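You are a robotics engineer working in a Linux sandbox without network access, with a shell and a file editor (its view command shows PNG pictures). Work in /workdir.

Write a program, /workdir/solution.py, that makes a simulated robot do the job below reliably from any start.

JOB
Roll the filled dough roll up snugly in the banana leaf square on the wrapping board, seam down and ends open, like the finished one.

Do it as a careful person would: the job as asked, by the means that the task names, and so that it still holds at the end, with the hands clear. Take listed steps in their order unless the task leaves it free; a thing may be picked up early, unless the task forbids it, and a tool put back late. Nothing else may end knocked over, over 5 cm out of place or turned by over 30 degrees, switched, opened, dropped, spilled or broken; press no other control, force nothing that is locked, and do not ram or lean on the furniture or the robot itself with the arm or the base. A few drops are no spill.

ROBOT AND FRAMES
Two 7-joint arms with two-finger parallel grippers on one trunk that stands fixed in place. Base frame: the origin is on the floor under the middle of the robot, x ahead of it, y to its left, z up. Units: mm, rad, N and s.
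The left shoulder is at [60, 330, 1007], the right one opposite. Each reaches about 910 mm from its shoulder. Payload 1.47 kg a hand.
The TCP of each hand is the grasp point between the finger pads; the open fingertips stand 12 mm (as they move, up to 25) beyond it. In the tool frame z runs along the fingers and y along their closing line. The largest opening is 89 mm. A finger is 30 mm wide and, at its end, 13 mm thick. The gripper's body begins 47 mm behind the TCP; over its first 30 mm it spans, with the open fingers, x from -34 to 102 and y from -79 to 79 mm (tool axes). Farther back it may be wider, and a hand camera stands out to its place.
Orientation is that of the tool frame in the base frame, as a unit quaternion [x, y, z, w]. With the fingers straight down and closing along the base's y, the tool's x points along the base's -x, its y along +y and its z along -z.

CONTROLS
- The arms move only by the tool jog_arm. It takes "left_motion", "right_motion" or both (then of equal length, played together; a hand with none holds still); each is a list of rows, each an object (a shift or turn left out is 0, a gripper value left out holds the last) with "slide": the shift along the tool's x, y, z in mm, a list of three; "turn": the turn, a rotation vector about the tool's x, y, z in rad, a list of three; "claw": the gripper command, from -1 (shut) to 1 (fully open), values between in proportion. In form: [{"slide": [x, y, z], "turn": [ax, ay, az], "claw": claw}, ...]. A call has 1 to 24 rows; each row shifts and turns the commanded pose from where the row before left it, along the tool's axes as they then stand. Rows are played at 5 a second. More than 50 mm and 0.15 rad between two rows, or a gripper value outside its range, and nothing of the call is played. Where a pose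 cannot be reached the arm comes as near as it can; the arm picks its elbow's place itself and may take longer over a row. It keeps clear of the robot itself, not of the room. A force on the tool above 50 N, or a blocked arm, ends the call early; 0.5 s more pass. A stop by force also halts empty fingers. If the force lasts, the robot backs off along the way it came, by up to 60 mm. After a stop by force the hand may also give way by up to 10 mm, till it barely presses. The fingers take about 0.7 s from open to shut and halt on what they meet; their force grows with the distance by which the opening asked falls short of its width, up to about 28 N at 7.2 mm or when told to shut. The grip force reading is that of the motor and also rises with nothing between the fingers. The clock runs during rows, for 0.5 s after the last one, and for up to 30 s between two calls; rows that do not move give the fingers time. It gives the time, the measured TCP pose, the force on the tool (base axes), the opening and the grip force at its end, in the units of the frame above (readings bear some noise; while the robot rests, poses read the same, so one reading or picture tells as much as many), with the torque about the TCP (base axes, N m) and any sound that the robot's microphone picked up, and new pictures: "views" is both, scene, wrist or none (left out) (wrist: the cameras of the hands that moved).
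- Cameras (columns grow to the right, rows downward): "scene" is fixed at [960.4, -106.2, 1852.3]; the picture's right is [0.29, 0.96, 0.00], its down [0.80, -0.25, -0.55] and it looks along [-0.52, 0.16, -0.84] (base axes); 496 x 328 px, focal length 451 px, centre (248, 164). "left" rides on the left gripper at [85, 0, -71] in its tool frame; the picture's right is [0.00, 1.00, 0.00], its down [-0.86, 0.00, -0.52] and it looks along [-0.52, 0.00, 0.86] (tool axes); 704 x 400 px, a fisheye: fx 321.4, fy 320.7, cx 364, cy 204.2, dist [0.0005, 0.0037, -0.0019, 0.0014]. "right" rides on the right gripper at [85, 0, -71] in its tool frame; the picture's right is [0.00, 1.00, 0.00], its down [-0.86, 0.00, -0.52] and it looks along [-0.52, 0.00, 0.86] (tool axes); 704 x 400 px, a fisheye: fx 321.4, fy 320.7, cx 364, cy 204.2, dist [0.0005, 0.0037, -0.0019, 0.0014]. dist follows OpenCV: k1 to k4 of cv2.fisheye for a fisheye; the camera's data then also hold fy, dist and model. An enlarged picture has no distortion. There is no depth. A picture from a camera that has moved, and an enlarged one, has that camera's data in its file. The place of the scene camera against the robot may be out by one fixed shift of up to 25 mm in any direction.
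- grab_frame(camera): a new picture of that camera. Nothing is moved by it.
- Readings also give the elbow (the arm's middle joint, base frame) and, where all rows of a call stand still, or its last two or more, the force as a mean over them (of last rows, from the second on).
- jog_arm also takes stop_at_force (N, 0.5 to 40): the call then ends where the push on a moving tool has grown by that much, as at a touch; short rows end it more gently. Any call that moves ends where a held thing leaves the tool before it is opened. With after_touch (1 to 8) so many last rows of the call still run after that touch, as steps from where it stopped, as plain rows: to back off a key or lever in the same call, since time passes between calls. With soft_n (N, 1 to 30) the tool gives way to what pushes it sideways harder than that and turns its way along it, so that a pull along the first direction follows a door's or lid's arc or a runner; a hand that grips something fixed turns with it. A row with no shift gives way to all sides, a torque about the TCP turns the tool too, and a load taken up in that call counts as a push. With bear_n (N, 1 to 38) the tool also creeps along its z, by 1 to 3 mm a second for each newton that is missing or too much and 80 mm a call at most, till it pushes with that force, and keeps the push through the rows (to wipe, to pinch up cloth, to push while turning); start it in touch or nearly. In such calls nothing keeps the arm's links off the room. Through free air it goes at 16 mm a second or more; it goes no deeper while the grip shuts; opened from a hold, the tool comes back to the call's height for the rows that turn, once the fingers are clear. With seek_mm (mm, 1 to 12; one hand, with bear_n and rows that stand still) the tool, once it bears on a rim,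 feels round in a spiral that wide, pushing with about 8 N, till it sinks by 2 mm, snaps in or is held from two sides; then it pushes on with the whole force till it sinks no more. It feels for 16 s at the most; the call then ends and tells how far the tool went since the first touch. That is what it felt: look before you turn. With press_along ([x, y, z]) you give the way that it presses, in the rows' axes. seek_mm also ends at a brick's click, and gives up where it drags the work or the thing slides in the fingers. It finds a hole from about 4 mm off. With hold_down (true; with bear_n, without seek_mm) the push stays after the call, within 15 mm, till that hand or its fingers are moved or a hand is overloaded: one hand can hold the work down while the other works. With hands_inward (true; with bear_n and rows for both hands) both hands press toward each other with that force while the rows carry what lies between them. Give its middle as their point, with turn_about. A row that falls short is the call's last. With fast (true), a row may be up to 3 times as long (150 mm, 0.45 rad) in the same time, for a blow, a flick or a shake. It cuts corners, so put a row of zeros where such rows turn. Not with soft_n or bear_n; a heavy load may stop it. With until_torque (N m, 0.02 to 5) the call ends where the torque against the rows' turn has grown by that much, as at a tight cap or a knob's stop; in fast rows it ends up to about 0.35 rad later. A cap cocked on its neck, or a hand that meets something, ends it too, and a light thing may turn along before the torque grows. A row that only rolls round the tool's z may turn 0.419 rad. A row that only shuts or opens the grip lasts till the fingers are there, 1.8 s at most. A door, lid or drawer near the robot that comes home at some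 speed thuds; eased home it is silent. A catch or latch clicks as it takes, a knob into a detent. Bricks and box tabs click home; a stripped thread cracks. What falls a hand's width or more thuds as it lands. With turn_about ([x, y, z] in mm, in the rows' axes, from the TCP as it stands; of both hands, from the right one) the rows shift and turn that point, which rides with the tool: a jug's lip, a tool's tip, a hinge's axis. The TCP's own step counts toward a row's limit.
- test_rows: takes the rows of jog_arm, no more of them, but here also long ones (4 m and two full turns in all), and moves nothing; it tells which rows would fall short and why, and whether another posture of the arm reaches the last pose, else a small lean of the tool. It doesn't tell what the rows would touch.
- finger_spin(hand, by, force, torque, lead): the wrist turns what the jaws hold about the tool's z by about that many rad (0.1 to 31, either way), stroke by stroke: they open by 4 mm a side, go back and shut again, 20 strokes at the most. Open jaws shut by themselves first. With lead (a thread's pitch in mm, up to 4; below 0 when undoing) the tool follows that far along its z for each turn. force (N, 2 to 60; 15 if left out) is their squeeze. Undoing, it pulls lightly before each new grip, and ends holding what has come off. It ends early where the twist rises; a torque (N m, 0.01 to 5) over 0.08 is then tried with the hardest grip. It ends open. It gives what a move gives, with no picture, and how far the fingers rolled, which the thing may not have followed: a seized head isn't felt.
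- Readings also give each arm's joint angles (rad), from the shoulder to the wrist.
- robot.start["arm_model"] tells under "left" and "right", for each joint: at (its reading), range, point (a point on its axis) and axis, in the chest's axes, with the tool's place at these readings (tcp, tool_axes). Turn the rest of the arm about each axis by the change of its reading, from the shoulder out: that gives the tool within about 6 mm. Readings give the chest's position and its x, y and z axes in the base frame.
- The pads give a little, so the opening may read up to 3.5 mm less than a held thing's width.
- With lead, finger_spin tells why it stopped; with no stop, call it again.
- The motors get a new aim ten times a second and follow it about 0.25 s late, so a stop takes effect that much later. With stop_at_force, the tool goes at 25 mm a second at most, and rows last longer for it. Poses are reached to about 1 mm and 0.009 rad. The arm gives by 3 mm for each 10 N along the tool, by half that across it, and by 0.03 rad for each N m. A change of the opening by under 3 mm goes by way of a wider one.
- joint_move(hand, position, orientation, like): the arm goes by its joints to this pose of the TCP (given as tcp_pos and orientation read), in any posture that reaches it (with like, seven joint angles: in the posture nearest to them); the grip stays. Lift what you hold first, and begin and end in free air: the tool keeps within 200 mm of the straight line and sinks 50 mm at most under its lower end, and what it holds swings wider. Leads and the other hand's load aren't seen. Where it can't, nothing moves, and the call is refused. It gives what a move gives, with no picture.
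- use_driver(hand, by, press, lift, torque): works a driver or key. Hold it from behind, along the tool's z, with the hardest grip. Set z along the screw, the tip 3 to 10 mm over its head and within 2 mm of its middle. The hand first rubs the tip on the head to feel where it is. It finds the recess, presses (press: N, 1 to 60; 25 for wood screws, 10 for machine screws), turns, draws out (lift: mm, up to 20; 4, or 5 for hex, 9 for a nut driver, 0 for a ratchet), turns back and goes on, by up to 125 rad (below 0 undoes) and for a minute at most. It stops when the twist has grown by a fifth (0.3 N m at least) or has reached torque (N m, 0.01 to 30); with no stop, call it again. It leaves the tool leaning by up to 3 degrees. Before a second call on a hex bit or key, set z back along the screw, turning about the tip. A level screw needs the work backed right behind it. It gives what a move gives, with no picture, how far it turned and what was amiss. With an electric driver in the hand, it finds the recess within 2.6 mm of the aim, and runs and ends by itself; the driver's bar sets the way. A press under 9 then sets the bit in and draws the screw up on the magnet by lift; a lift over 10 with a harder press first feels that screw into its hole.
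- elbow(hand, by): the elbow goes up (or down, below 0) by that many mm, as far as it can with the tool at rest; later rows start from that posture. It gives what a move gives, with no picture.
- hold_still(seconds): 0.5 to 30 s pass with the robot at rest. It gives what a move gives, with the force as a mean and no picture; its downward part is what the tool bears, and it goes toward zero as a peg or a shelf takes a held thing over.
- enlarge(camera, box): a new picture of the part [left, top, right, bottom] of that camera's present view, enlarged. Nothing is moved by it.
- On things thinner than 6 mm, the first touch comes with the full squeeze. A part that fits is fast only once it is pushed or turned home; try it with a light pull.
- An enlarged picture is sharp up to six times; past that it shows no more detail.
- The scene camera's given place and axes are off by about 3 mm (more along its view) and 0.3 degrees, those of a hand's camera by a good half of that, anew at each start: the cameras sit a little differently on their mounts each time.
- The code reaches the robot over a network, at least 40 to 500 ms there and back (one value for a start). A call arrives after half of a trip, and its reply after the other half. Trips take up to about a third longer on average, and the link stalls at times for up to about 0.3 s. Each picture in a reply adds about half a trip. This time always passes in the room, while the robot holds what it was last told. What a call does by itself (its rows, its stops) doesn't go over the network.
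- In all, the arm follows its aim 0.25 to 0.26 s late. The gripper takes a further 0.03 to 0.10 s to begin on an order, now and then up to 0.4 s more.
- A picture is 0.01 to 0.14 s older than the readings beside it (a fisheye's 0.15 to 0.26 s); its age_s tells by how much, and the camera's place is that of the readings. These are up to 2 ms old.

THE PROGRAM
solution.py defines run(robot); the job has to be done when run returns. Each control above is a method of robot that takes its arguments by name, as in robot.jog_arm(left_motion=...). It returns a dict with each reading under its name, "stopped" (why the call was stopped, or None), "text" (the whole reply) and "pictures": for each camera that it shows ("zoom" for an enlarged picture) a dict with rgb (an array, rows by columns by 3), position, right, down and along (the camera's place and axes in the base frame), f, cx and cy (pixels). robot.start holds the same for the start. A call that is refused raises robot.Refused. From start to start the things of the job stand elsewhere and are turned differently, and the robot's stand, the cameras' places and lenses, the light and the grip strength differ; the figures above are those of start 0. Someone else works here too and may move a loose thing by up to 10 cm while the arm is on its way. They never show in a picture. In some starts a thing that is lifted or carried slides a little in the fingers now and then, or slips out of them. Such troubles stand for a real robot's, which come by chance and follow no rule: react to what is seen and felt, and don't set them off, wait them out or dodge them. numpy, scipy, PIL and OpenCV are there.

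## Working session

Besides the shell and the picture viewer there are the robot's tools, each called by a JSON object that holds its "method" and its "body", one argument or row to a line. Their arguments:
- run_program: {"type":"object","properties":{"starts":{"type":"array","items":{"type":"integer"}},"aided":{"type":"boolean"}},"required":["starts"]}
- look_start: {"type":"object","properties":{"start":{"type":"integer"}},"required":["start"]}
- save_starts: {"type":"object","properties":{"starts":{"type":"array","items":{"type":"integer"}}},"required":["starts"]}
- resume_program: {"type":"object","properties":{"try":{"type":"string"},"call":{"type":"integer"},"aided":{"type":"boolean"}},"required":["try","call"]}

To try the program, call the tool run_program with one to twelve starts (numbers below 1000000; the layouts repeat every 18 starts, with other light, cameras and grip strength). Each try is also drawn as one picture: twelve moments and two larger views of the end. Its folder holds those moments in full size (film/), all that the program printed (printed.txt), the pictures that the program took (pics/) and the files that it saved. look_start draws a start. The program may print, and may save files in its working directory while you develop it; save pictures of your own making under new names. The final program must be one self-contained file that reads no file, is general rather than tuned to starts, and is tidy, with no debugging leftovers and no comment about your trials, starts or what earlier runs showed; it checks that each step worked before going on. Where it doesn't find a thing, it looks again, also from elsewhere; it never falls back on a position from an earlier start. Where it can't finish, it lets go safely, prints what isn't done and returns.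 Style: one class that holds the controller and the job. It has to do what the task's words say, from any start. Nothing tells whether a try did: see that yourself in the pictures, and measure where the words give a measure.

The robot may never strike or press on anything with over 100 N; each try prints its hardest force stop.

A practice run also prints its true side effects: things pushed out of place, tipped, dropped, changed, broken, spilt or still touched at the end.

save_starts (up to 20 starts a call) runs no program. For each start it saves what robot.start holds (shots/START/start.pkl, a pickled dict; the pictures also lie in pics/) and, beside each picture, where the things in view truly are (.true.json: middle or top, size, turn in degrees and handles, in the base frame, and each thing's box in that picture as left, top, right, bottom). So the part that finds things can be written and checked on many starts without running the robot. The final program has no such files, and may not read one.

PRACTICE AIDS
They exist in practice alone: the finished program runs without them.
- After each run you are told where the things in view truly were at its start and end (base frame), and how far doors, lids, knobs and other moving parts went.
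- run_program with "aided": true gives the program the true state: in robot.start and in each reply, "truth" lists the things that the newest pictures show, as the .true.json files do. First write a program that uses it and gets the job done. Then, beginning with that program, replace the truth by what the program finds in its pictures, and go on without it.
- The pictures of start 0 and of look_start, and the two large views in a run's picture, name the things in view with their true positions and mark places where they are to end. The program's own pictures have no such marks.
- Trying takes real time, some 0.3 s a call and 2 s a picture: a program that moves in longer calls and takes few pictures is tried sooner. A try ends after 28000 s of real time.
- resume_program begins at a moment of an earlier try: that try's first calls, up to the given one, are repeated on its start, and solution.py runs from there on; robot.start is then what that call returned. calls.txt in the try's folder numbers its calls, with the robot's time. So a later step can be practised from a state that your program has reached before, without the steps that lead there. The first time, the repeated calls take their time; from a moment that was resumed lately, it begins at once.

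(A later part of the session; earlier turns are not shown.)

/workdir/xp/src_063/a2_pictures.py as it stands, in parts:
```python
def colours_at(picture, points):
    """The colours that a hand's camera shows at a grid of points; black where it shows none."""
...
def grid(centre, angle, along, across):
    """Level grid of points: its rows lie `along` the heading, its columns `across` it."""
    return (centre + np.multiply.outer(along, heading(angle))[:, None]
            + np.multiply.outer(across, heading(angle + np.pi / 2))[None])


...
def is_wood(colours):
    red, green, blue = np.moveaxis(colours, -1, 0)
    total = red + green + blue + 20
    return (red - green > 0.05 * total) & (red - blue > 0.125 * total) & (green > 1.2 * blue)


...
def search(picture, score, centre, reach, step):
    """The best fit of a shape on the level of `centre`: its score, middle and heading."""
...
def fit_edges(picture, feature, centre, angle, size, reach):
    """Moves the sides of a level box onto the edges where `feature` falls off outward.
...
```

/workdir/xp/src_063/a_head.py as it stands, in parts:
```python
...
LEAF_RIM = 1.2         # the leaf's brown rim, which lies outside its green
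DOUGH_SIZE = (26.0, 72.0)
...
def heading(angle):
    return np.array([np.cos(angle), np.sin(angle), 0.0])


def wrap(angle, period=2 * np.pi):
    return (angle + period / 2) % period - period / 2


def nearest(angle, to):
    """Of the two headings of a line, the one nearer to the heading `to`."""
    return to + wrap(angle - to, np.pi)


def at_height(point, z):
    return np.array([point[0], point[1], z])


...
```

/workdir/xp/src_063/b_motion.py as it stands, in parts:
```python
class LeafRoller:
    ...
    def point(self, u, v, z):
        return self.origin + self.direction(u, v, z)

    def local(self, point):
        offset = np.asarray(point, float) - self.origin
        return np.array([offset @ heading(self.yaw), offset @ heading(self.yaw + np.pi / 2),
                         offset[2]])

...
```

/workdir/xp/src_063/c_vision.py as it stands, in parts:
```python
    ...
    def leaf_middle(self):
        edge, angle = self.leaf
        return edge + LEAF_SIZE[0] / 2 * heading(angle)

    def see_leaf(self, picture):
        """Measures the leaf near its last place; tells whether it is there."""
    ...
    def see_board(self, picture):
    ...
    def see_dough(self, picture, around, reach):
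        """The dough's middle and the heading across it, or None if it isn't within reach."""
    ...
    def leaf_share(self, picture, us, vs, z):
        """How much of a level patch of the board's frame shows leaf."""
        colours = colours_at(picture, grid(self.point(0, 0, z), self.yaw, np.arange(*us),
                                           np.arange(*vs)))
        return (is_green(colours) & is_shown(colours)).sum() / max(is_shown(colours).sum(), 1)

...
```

```bash
cd /workdir; for n in 38 41 44 45; do echo $n; ls runs/065_start$n/pics | grep png | tr '\n' ' '; echo; done; cat > pp.py <<'E'
import sys,glob
from PIL import Image,ImageDraw
# pp.py run first last : montage of the program's pictures
fs=[]
for a in sys.argv[1:]:
    r,_,rng=a.partition(':'); g=[f for f in sorted(glob.glob('runs/%s/pics/*.png'%r)) if 'scene' not in f and 'left' not in f]
    if rng: g=eval('g[%s]'%rng.replace('~',':')); g=g if isinstance(g,list) else [g]
    fs+=g
W,H=470,267; per=4; N=Image.new('RGB',(W*per,H*-(-len(fs)//per)))
for i,f in enumerate(fs):
    m=Image.open(f).convert('RGB').resize((W,H)); ImageDraw.Draw(m).text((3,3),f[5:].replace('/pics/',' '),fill=(255,0,255)); N.paste(m,(i%per*W,i//per*H))
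N.save('m.png')
E
python3 pp.py 065_start38:0~8 065_start41:-12~
```

```text
38
000_left.png 000_right.png 000_scene.png 003_right.png 009_right.png 013_right.png 015_right.png 018_right.png 021_right.png 023_right.png 026_right.png 028_right.png 031_right.png 033_right.png 036_right.png 038_right.png 046_right.png 052_right.png 056_right.png 058_right.png 061_right.png 064_right.png 066_right.png 069_right.png 071_right.png 074_right.png 076_right.png 079_right.png 081_right.png 088_right.png 093_right.png 097_right.png 099_right.png 101_right.png 104_right.png 106_right.png 108_right.png 111_right.png 113_right.png 115_right.png 118_right.png 120_right.png 
41
000_left.png 000_right.png 000_scene.png 003_right.png 009_right.png 013_right.png 015_right.png 018_right.png 020_right.png 031_right.png 033_right.png 041_right.png 043_right.png 046_right.png 048_right.png 058_right.png 065_right.png 075_right.png 099_right.png 116_right.png 136_right.png 166_right.png 168_right.png 171_right.png 173_right.png 175_right.png 182_right.png 184_right.png 186_right.png 188_right.png 191_right.png 
44
000_left.png 000_right.png 000_scene.png 003_right.png 009_right.png 013_right.png 015_right.png 018_right.png 020_right.png 028_right.png 031_right.png 042_right.png 049_right.png 060_right.png 085_right.png 102_right.png 124_right.png 158_right.png 185_right.png 212_right.png 226_right.png 228_right.png 230_right.png 233_right.png 235_right.png 241_right.png 243_right.png 246_right.png 248_right.png 250_right.png 
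45
000_left.png 000_right.png 000_scene.png 003_right.png 010_right.png 014_right.png 016_right.png 019_right.png 022_right.png 029_right.png 032_right.png 044_right.png 051_right.png 062_right.png 087_right.png 105_right.png 125_right.png 155_right.png 164_right.png 166_right.png 168_right.png 171_right.png 173_right.png 180_right.png 182_right.png 184_right.png 186_right.png 188_right.png 
```

View /workdir/m.png

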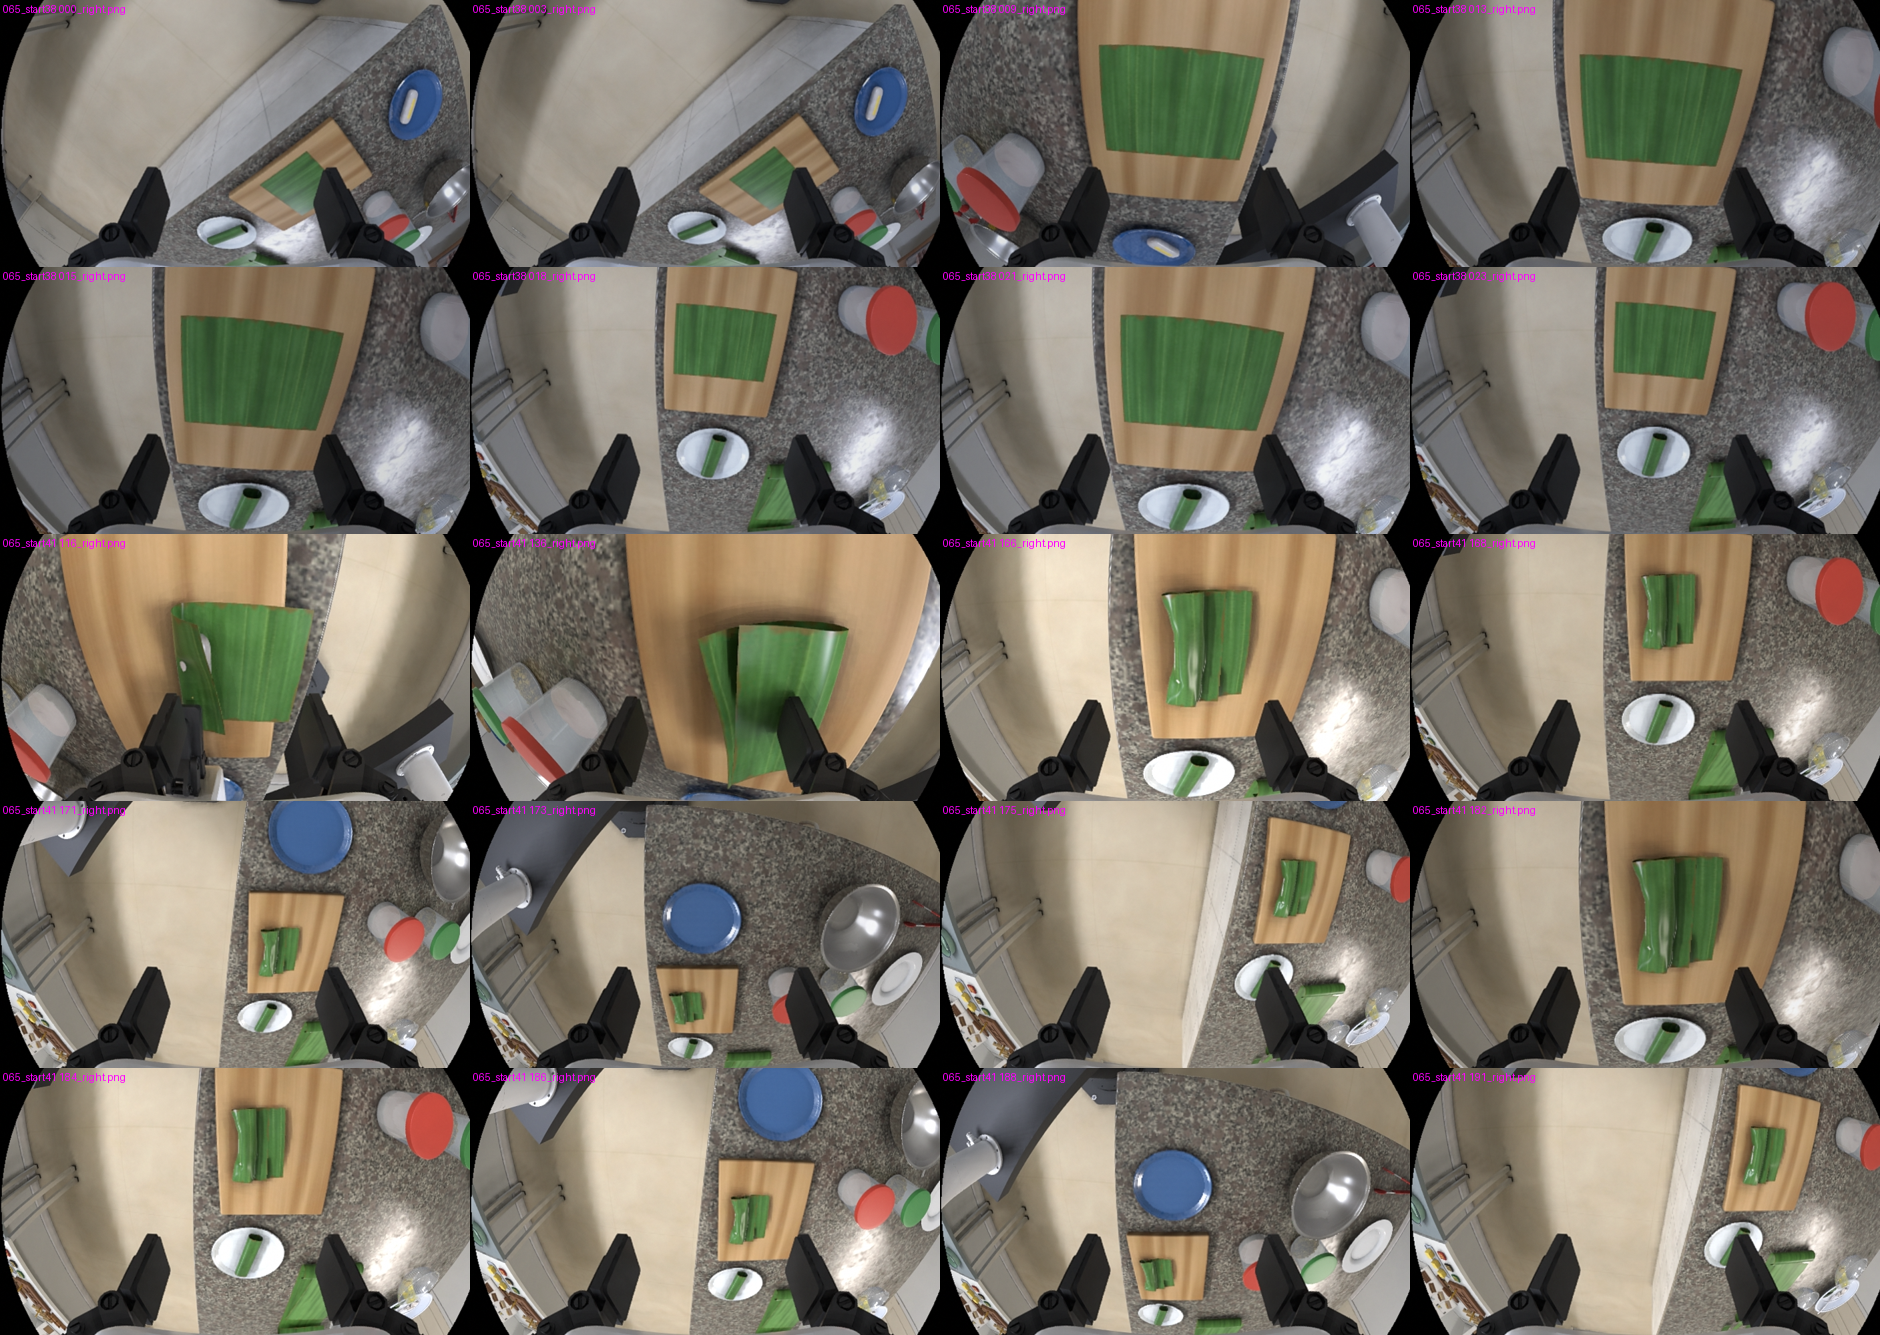

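```bash
cd /workdir; python3 pp.py 065_start44:10~21 065_start45:10~19; cat > ld.py <<'E'
import json,numpy as np
from PIL import Image
def load(f):
    d=json.load(open(f[:-3]+'json')); p={k:(np.array(v) if isinstance(v,list) else v) for k,v in d.items()}; p['rgb']=np.array(Image.open(f).convert('RGB')); return p
E
cat runs/065_start38/pics/015_right.json; python3 - <<'E'
from ld import *; from solution import *
p=load('runs/065_start38/pics/015_right.png'); c=np.array([638,-140,818.])
print(search(p,leaf_score,c,150,3)); print(search(p,board_score,c,150,4))
col=colours_at(p,grid(c,np.radians(45),np.arange(-90,90,30),np.array([-100,-80,80,100.])))
print(col.round()); print(is_wood(col))
E
sed -n 85,140p runs/065_start41/calls.txt | tr '\n' ';'
```

```text
{"position": [561.8, -97.4, 1000.8], "right": [0.6435, 0.7654, -0.0007], "down": [0.6545, -0.5499, 0.5189], "along": [0.3967, -0.3343, -0.8549], "f": 321.4, "cx": 364.0, "cy": 204.2, "fy": 320.7, "dist": [0.0005, 0.0037, -0.0019, 0.0014], "model": "fisheye", "age_s": 0.217}(np.float64(0.7295495835658177), array([ 638., -140.,  818.]), np.float64(0.7853981633974483))
(np.float64(0.2422759416192225), array([ 635.17157288, -131.51471863,  818.        ]), np.float64(0.7853981633974483))
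[[[162. 142. 121.]
  [153. 134. 112.]
  [133. 117.  97.]
  [112.  99.  82.]]

 [[150. 128.  99.]
  [146. 122.  94.]
  [127. 102.  76.]
  [  0.   0.   0.]]

 [[146. 123.  96.]
  [146. 122.  95.]
  [144. 121.  95.]
  [142. 118.  91.]]

 [[151. 129. 101.]
  [151. 128. 101.]
  [138. 117.  89.]
  [135. 112.  85.]]

 [[137. 113.  84.]
  [136. 112.  83.]
  [145. 124.  98.]
  [145. 121.  96.]]

 [[136. 113.  85.]
  [140. 116.  89.]
  [140. 119.  91.]
  [138. 117.  89.]]]
[[False False False False]
 [ True  True  True False]
 [ True  True  True  True]
 [False False  True  True]
 [ True  True False  True]
 [ True  True  True  True]]
85 157.5 s jog_arm;86 161.4 s joint_move;87 162.3 s jog_arm;88 165.0 s jog_arm;89 166.1 s jog_arm;90 168.1 s jog_arm;91 169.6 s jog_arm;92 170.7 s jog_arm;93 172.6 s jog_arm;94 172.8 s grab_frame;95 174.3 s jog_arm;96 174.5 s test_rows;97 176.8 s jog_arm;98 178.5 s jog_arm;99 179.7 s jog_arm;100 182.2 s jog_arm;101 184.1 s jog_arm;102 186.9 s jog_arm;103 188.8 s jog_arm;104 190.6 s jog_arm;105 192.4 s jog_arm;106 193.9 s jog_arm;107 195.4 s jog_arm;108 197.3 s jog_arm;109 198.8 s jog_arm;110 201.3 s jog_arm;111 201.5 s grab_frame;112 202.8 s jog_arm;113 204.5 s jog_arm;114 205.6 s jog_arm;115 207.5 s jog_arm;116 209.0 s jog_arm;117 210.2 s jog_arm;118 212.9 s jog_arm;119 214.8 s jog_arm;120 216.0 s jog_arm;121 219.7 s jog_arm;122 222.4 s jog_arm;123 224.1 s jog_arm;124 227.6 s jog_arm;125 230.3 s jog_arm;126 231.9 s jog_arm;127 233.2 s jog_arm;128 234.5 s jog_arm;129 237.4 s jog_arm;130 239.1 s jog_arm;131 241.6 s jog_arm;132 242.7 s jog_arm;133 246.6 s joint_move;134 248.3 s jog_arm;135 252.6 s joint_move;136 254.2 s jog_arm;137 254.4 s grab_frame;138 256.8 s jog_arm;139 257.0 s grab_frame;140 259.9 s jog_arm;
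```

View /workdir/m.png

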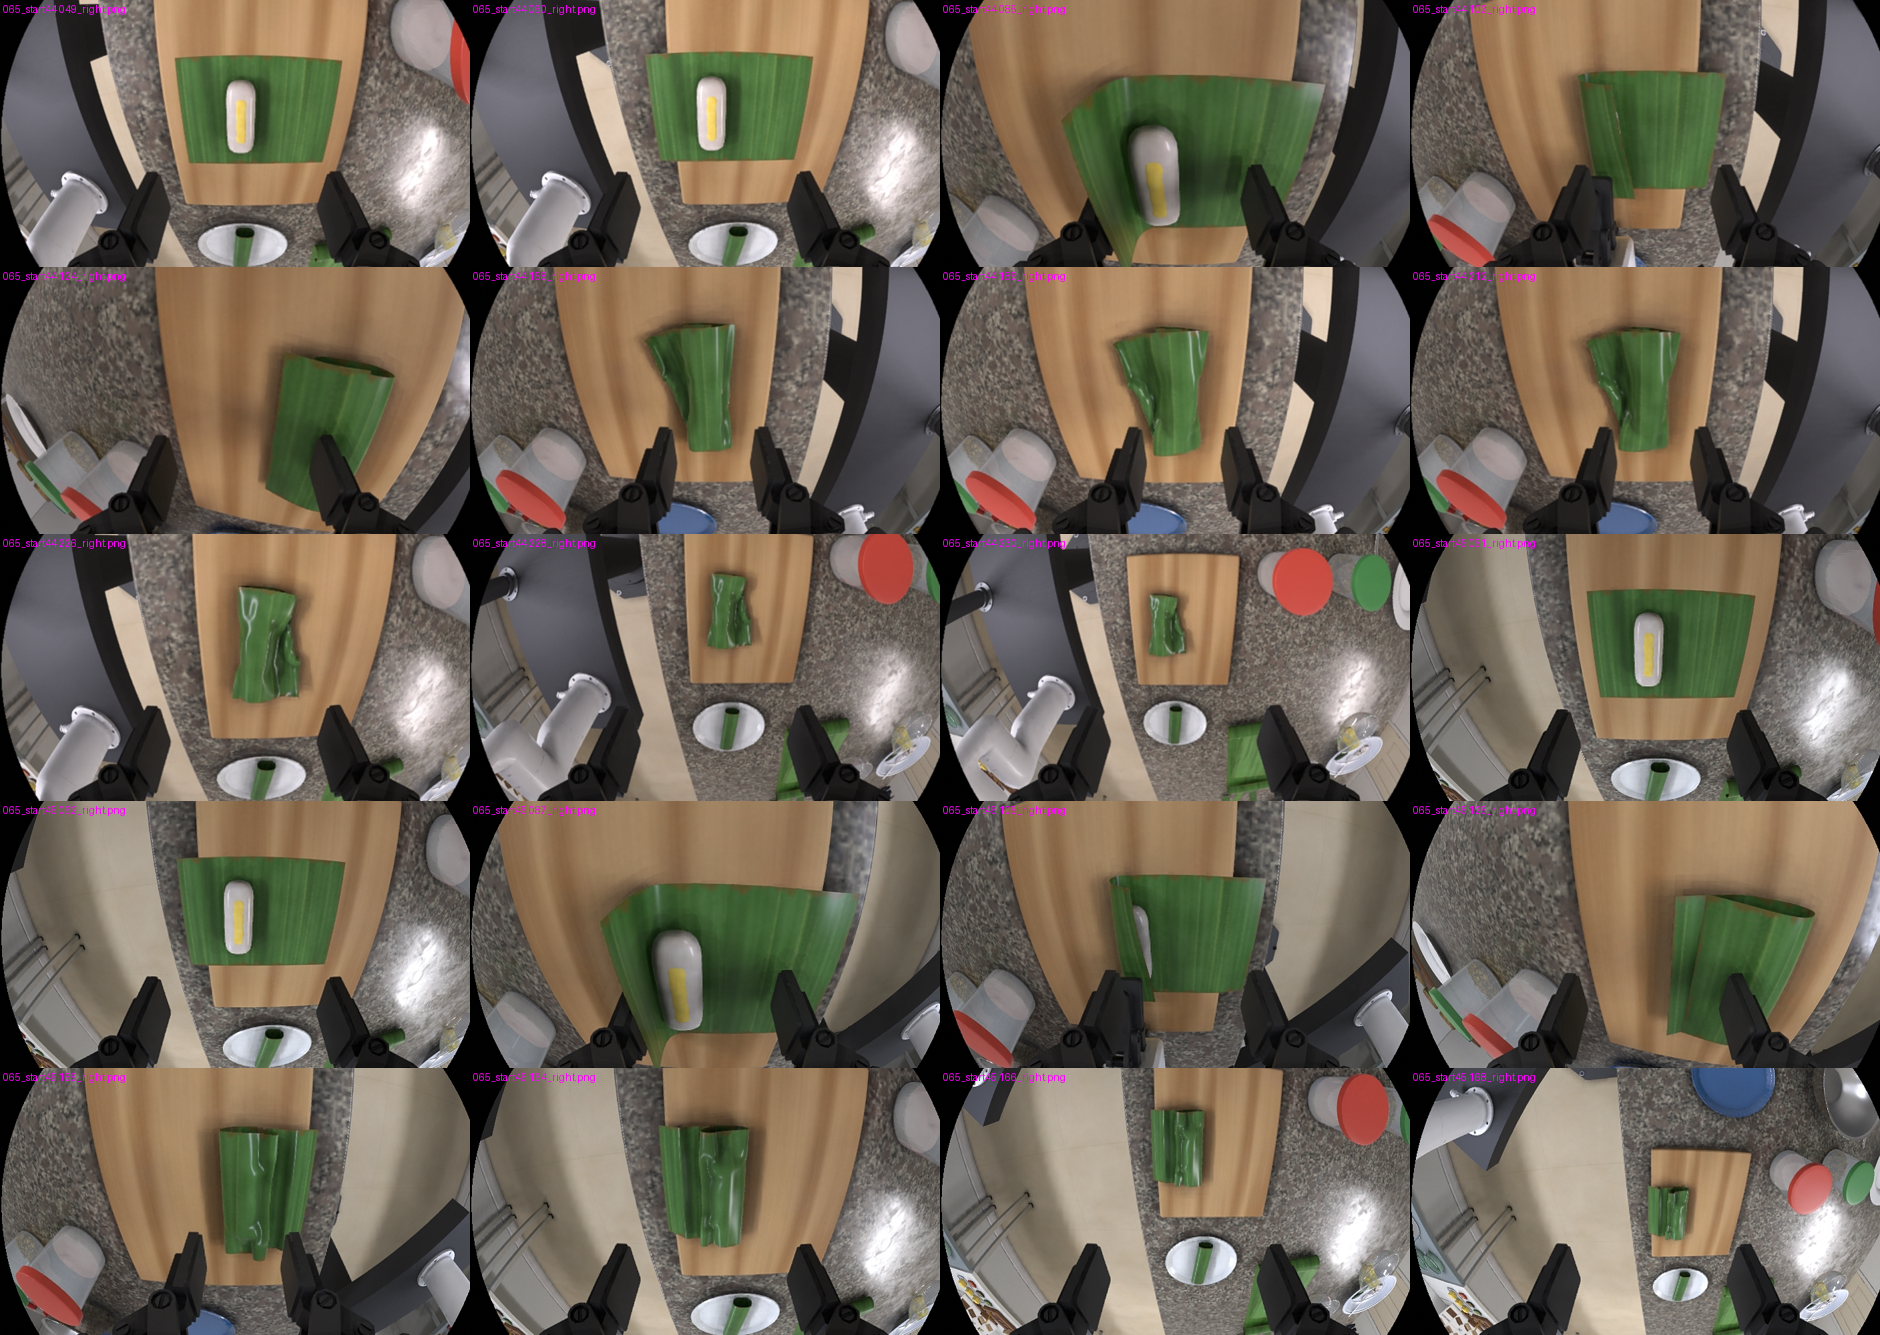

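```bash
cd /workdir; for n in 36 37 39 40 41 42 43 44 45 46 47; do python3 - $n <<'E'
import sys
L=[l.split() for l in open('runs/065_start%s/calls.txt'%sys.argv[1]) if l[0].isdigit()]
i=[k for k,l in enumerate(L) if l[3]=='test_rows'][0]
g=[k for k,l in enumerate(L) if l[3]=='grab_frame' and k>i][0]
h=[k for k,l in enumerate(L) if l[3]=='hold_still']; h=h[0] if h else g+20
print(sys.argv[1],'test',L[i][0],'let',L[g][0],'n',h-g,' '.join('%.1f'%(float(L[k][1])-float(L[k-1][1])) for k in range(g+1,h+1)))
E
done; python3 pp.py 065_start{36,37,39,40,42,43,46,47}:-4~
```

```text
36 test 75 let 90 n 24 1.1 1.6 1.1 1.8 1.6 1.1 2.6 1.6 1.1 3.6 2.4 1.6 1.6 1.2 1.7 1.0 1.4 1.4 1.9 2.3 1.0 1.1 0.9 15.7
37 test 83 let 98 n 24 1.4 1.8 1.2 2.0 1.7 1.2 2.8 1.8 1.3 8.2 2.7 1.8 1.6 1.2 1.8 1.2 1.7 1.6 2.0 1.7 1.2 2.1 1.0 15.7
39 test 74 let 89 n 22 1.2 1.7 1.1 1.9 1.7 1.1 2.9 1.7 1.1 8.6 2.5 1.5 1.6 1.2 1.8 1.1 1.5 1.5 1.9 2.3 0.9 15.7
40 test 98 let 113 n 24 1.1 1.5 1.0 1.9 1.3 1.0 2.6 1.6 1.0 3.8 2.3 1.5 1.4 1.0 1.7 1.0 1.4 1.4 1.8 2.1 1.0 1.4 0.8 15.5
41 test 96 let 111 n 20 1.3 1.7 1.1 1.9 1.5 1.2 2.7 1.9 1.2 3.7 2.7 1.7 3.5 2.7 1.6 1.3 1.3 2.9 1.7 2.5
42 test 75 let 90 n 24 1.1 1.6 1.0 1.8 1.4 0.9 2.6 1.6 1.0 8.5 2.4 1.7 1.4 1.0 1.7 1.0 1.4 1.4 1.8 2.1 1.0 1.4 0.8 15.6
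43 test 88 let 103 n 24 1.2 1.8 1.1 1.8 1.5 1.1 2.7 1.8 1.1 12.8 2.5 2.0 1.6 1.1 1.8 1.1 1.5 1.5 1.8 2.3 1.0 1.3 1.1 15.7
44 test 83 let 99 n 26 1.2 1.7 1.1 2.1 1.6 1.1 2.7 2.0 1.1 3.9 2.5 1.9 1.6 1.1 1.8 1.1 1.9 1.1 1.7 1.1 1.1 1.7 1.9 2.3 1.2 15.7
45 test 84 let 99 n 23 1.6 1.8 1.4 2.0 1.7 1.2 2.9 1.9 1.3 3.8 3.3 1.8 3.2 1.9 1.2 2.1 1.2 1.7 1.4 2.1 2.2 1.2 15.9
46 test 92 let 108 n 24 1.1 1.6 1.1 1.8 1.4 1.0 2.6 1.7 1.0 3.6 2.5 1.5 1.4 1.0 1.8 1.0 1.5 1.4 1.8 1.6 1.0 1.9 1.0 15.6
47 test 75 let 90 n 22 1.4 1.8 1.4 2.1 1.6 1.3 3.0 2.0 1.4 3.6 2.6 2.2 1.7 1.4 2.0 1.3 2.4 1.4 2.1 2.5 1.8 15.9
```

View /workdir/m.png

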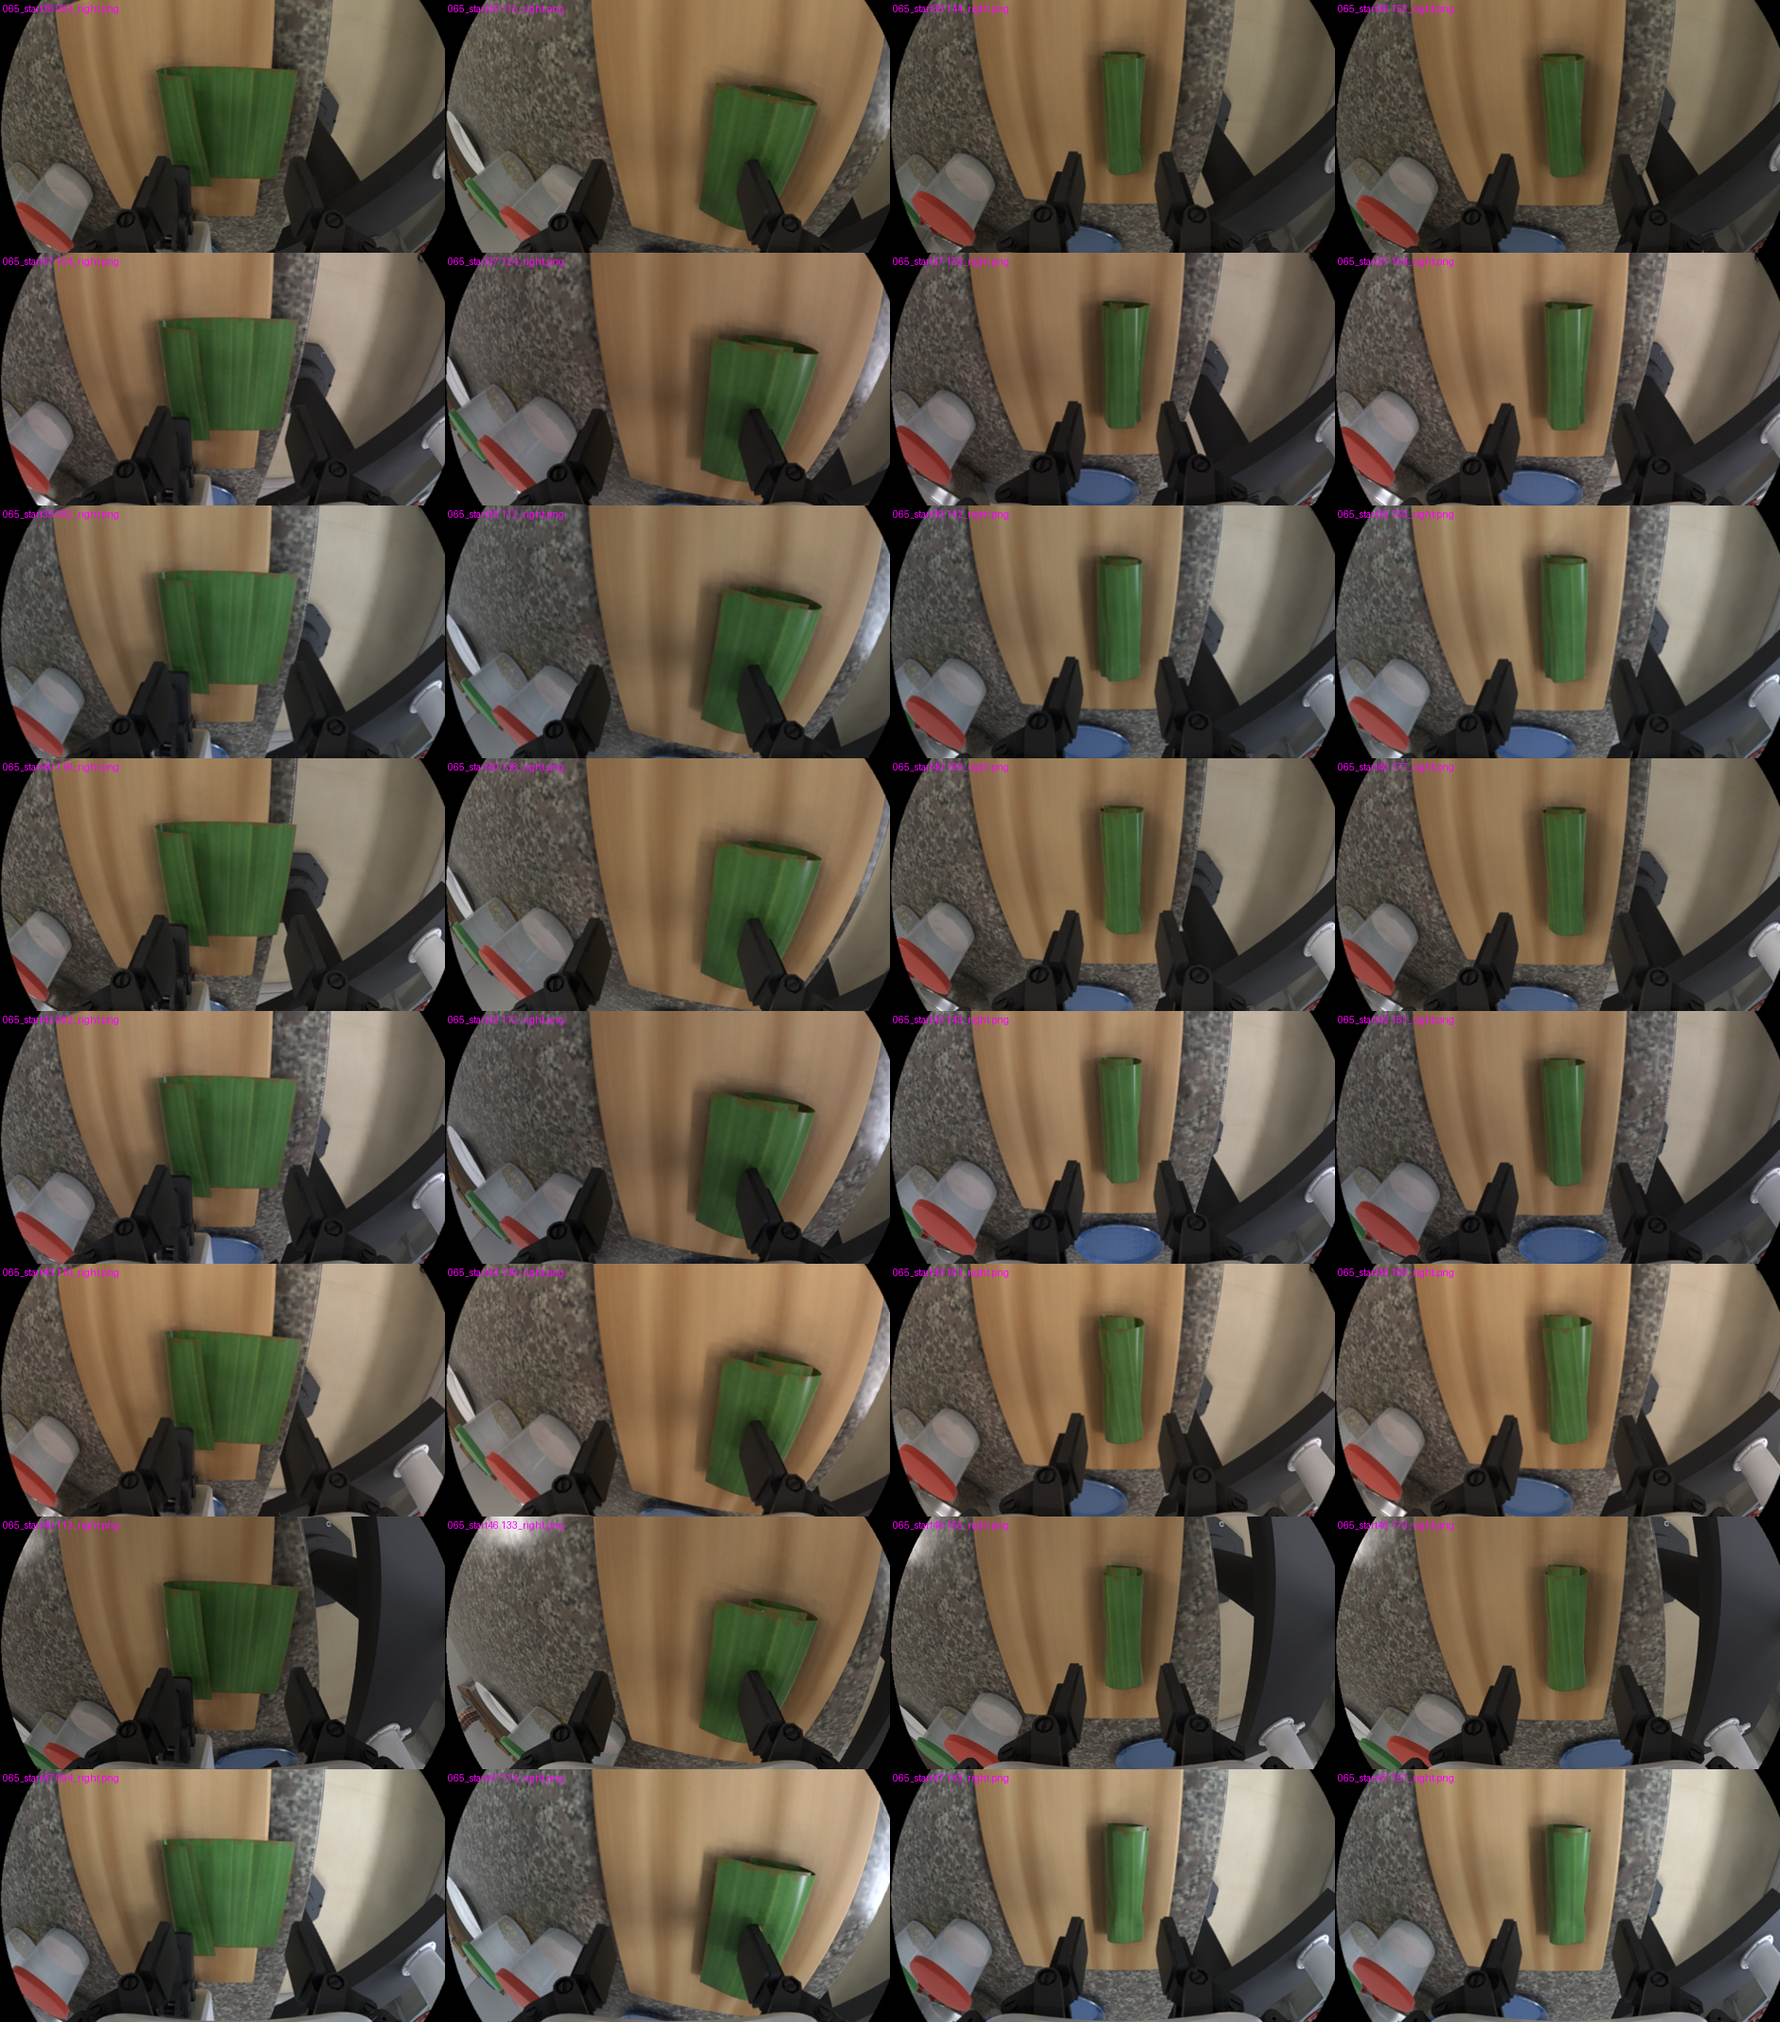

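```bash
cd /workdir; cat > fl.py <<'E'
from ld import *; from solution import *
import glob,sys,re
def frame(r):
    L=[l.split() for l in open(r+'/calls.txt') if l[0].isdigit()]
    i=[k for k,l in enumerate(L) if l[3]=='test_rows'][0]
    n=sum(1 for l in L[:i] if l[3]=='grab_frame' ); 
    g=[f for f in sorted(glob.glob(r+'/pics/*_right.png'))][1:]
    return g[n-3:n+1]
if __name__=='__main__':
  for r in sorted(glob.glob('runs/%s'%sys.argv[1])):
    try: sv,dl,ov,let=map(load,frame(r))
    except Exception as e: print(r,e); continue
    o=LeafRoller.__new__(LeafRoller); o.origin=None
    sc,c,a=search(sv,leaf_score,at_height(sv['position'],818),200,3); o.yaw=nearest(a,.5); o.leaf=(c-75*heading(o.yaw),o.yaw); o.see_leaf(sv); o.see_board(sv)
    d=o.see_dough(sv,o.leaf_middle(),130); e,a=o.leaf; off=d[0]-e
    o.origin=o.point(0,o.local(d[0])[1],0)
    cen,ang,size=fit_edges(dl,greenness,o.point(10,0,0),o.yaw,(60,115),10); eu=o.local(cen)[0]-size[0]/2-LEAF_RIM
    cd,ad,sd=fit_edges(dl,bareness,o.point(74,0,8.5),o.yaw,DOUGH_SIZE,9); c=o.local(cd)[0]
    print(r,'flap %.1f skew %.1f | after turn long %.1f leafang %.1f doughang %.1f dv %.1f| share %.2f'%(off@heading(a),np.degrees(wrap(d[1]-a,np.pi)),c-eu,np.degrees(ang-o.yaw),np.degrees(ad-o.yaw),o.local(cd)[1]-o.local(cen)[1],o.leaf_share(ov,(c-8,c+6),(-32,0),22)))
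E
python3 fl.py '065*'
```

```text
runs/065_start36 flap 56.6 skew 1.0 | after turn long 89.5 leafang -2.6 doughang 0.2 dv 0.3| share 1.00
runs/065_start37 flap 54.4 skew -0.0 | after turn long 89.9 leafang -1.6 doughang 0.1 dv 0.7| share 1.00
runs/065_start38 list index out of range
runs/065_start39 flap 54.2 skew 0.7 | after turn long 91.6 leafang -2.4 doughang 0.2 dv -0.9| share 1.00
runs/065_start40 flap 54.0 skew -0.5 | after turn long 91.4 leafang -1.7 doughang 0.7 dv 0.9| share 1.00
runs/065_start41 flap 56.9 skew -1.5 | after turn long 86.7 leafang -2.4 doughang -0.6 dv -0.8| share 0.91
runs/065_start42 flap 56.8 skew -0.0 | after turn long 88.9 leafang -2.9 doughang -0.5 dv 0.9| share 1.00
runs/065_start43 flap 55.7 skew 1.4 | after turn long 87.9 leafang -4.9 doughang 0.4 dv -3.3| share 1.00
runs/065_start44 flap 57.3 skew -0.4 | after turn long 90.5 leafang -1.7 doughang 0.7 dv 1.9| share 1.00
runs/065_start45 flap 53.9 skew -1.0 | after turn long 98.8 leafang -2.1 doughang -1.1 dv -0.7| share 0.83
runs/065_start46 flap 56.2 skew 0.2 | after turn long 87.3 leafang -3.2 doughang 0.3 dv -1.9| share 1.00
runs/065_start47 flap 56.0 skew 0.8 | after turn long 85.2 leafang -2.2 doughang 0.7 dv -0.6| share 1.00
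```

```bash
cd /workdir; python3 - <<'E'
from fl import *
from PIL import Image,ImageDraw
rs=['runs/065_start%d'%n for n in (36,47,41,45)]
N=Image.new('RGB',(3*640,4*440))
for i,r in enumerate(rs):
    for k,f in enumerate(frame(r)[1:]):
        m=Image.open(f).convert('RGB').crop([(130,60,630,400),(200,80,520,300),(270,100,620,340)][k]).resize((640,440),Image.LANCZOS).point(lambda v:min(255,255*(v/255*1.2)**.8))
        ImageDraw.Draw(m).text((3,3),f,fill=(255,0,255)); N.paste(m,(k*640,i*440))
N.save('m.png')
E
```

```text
(no output)
```

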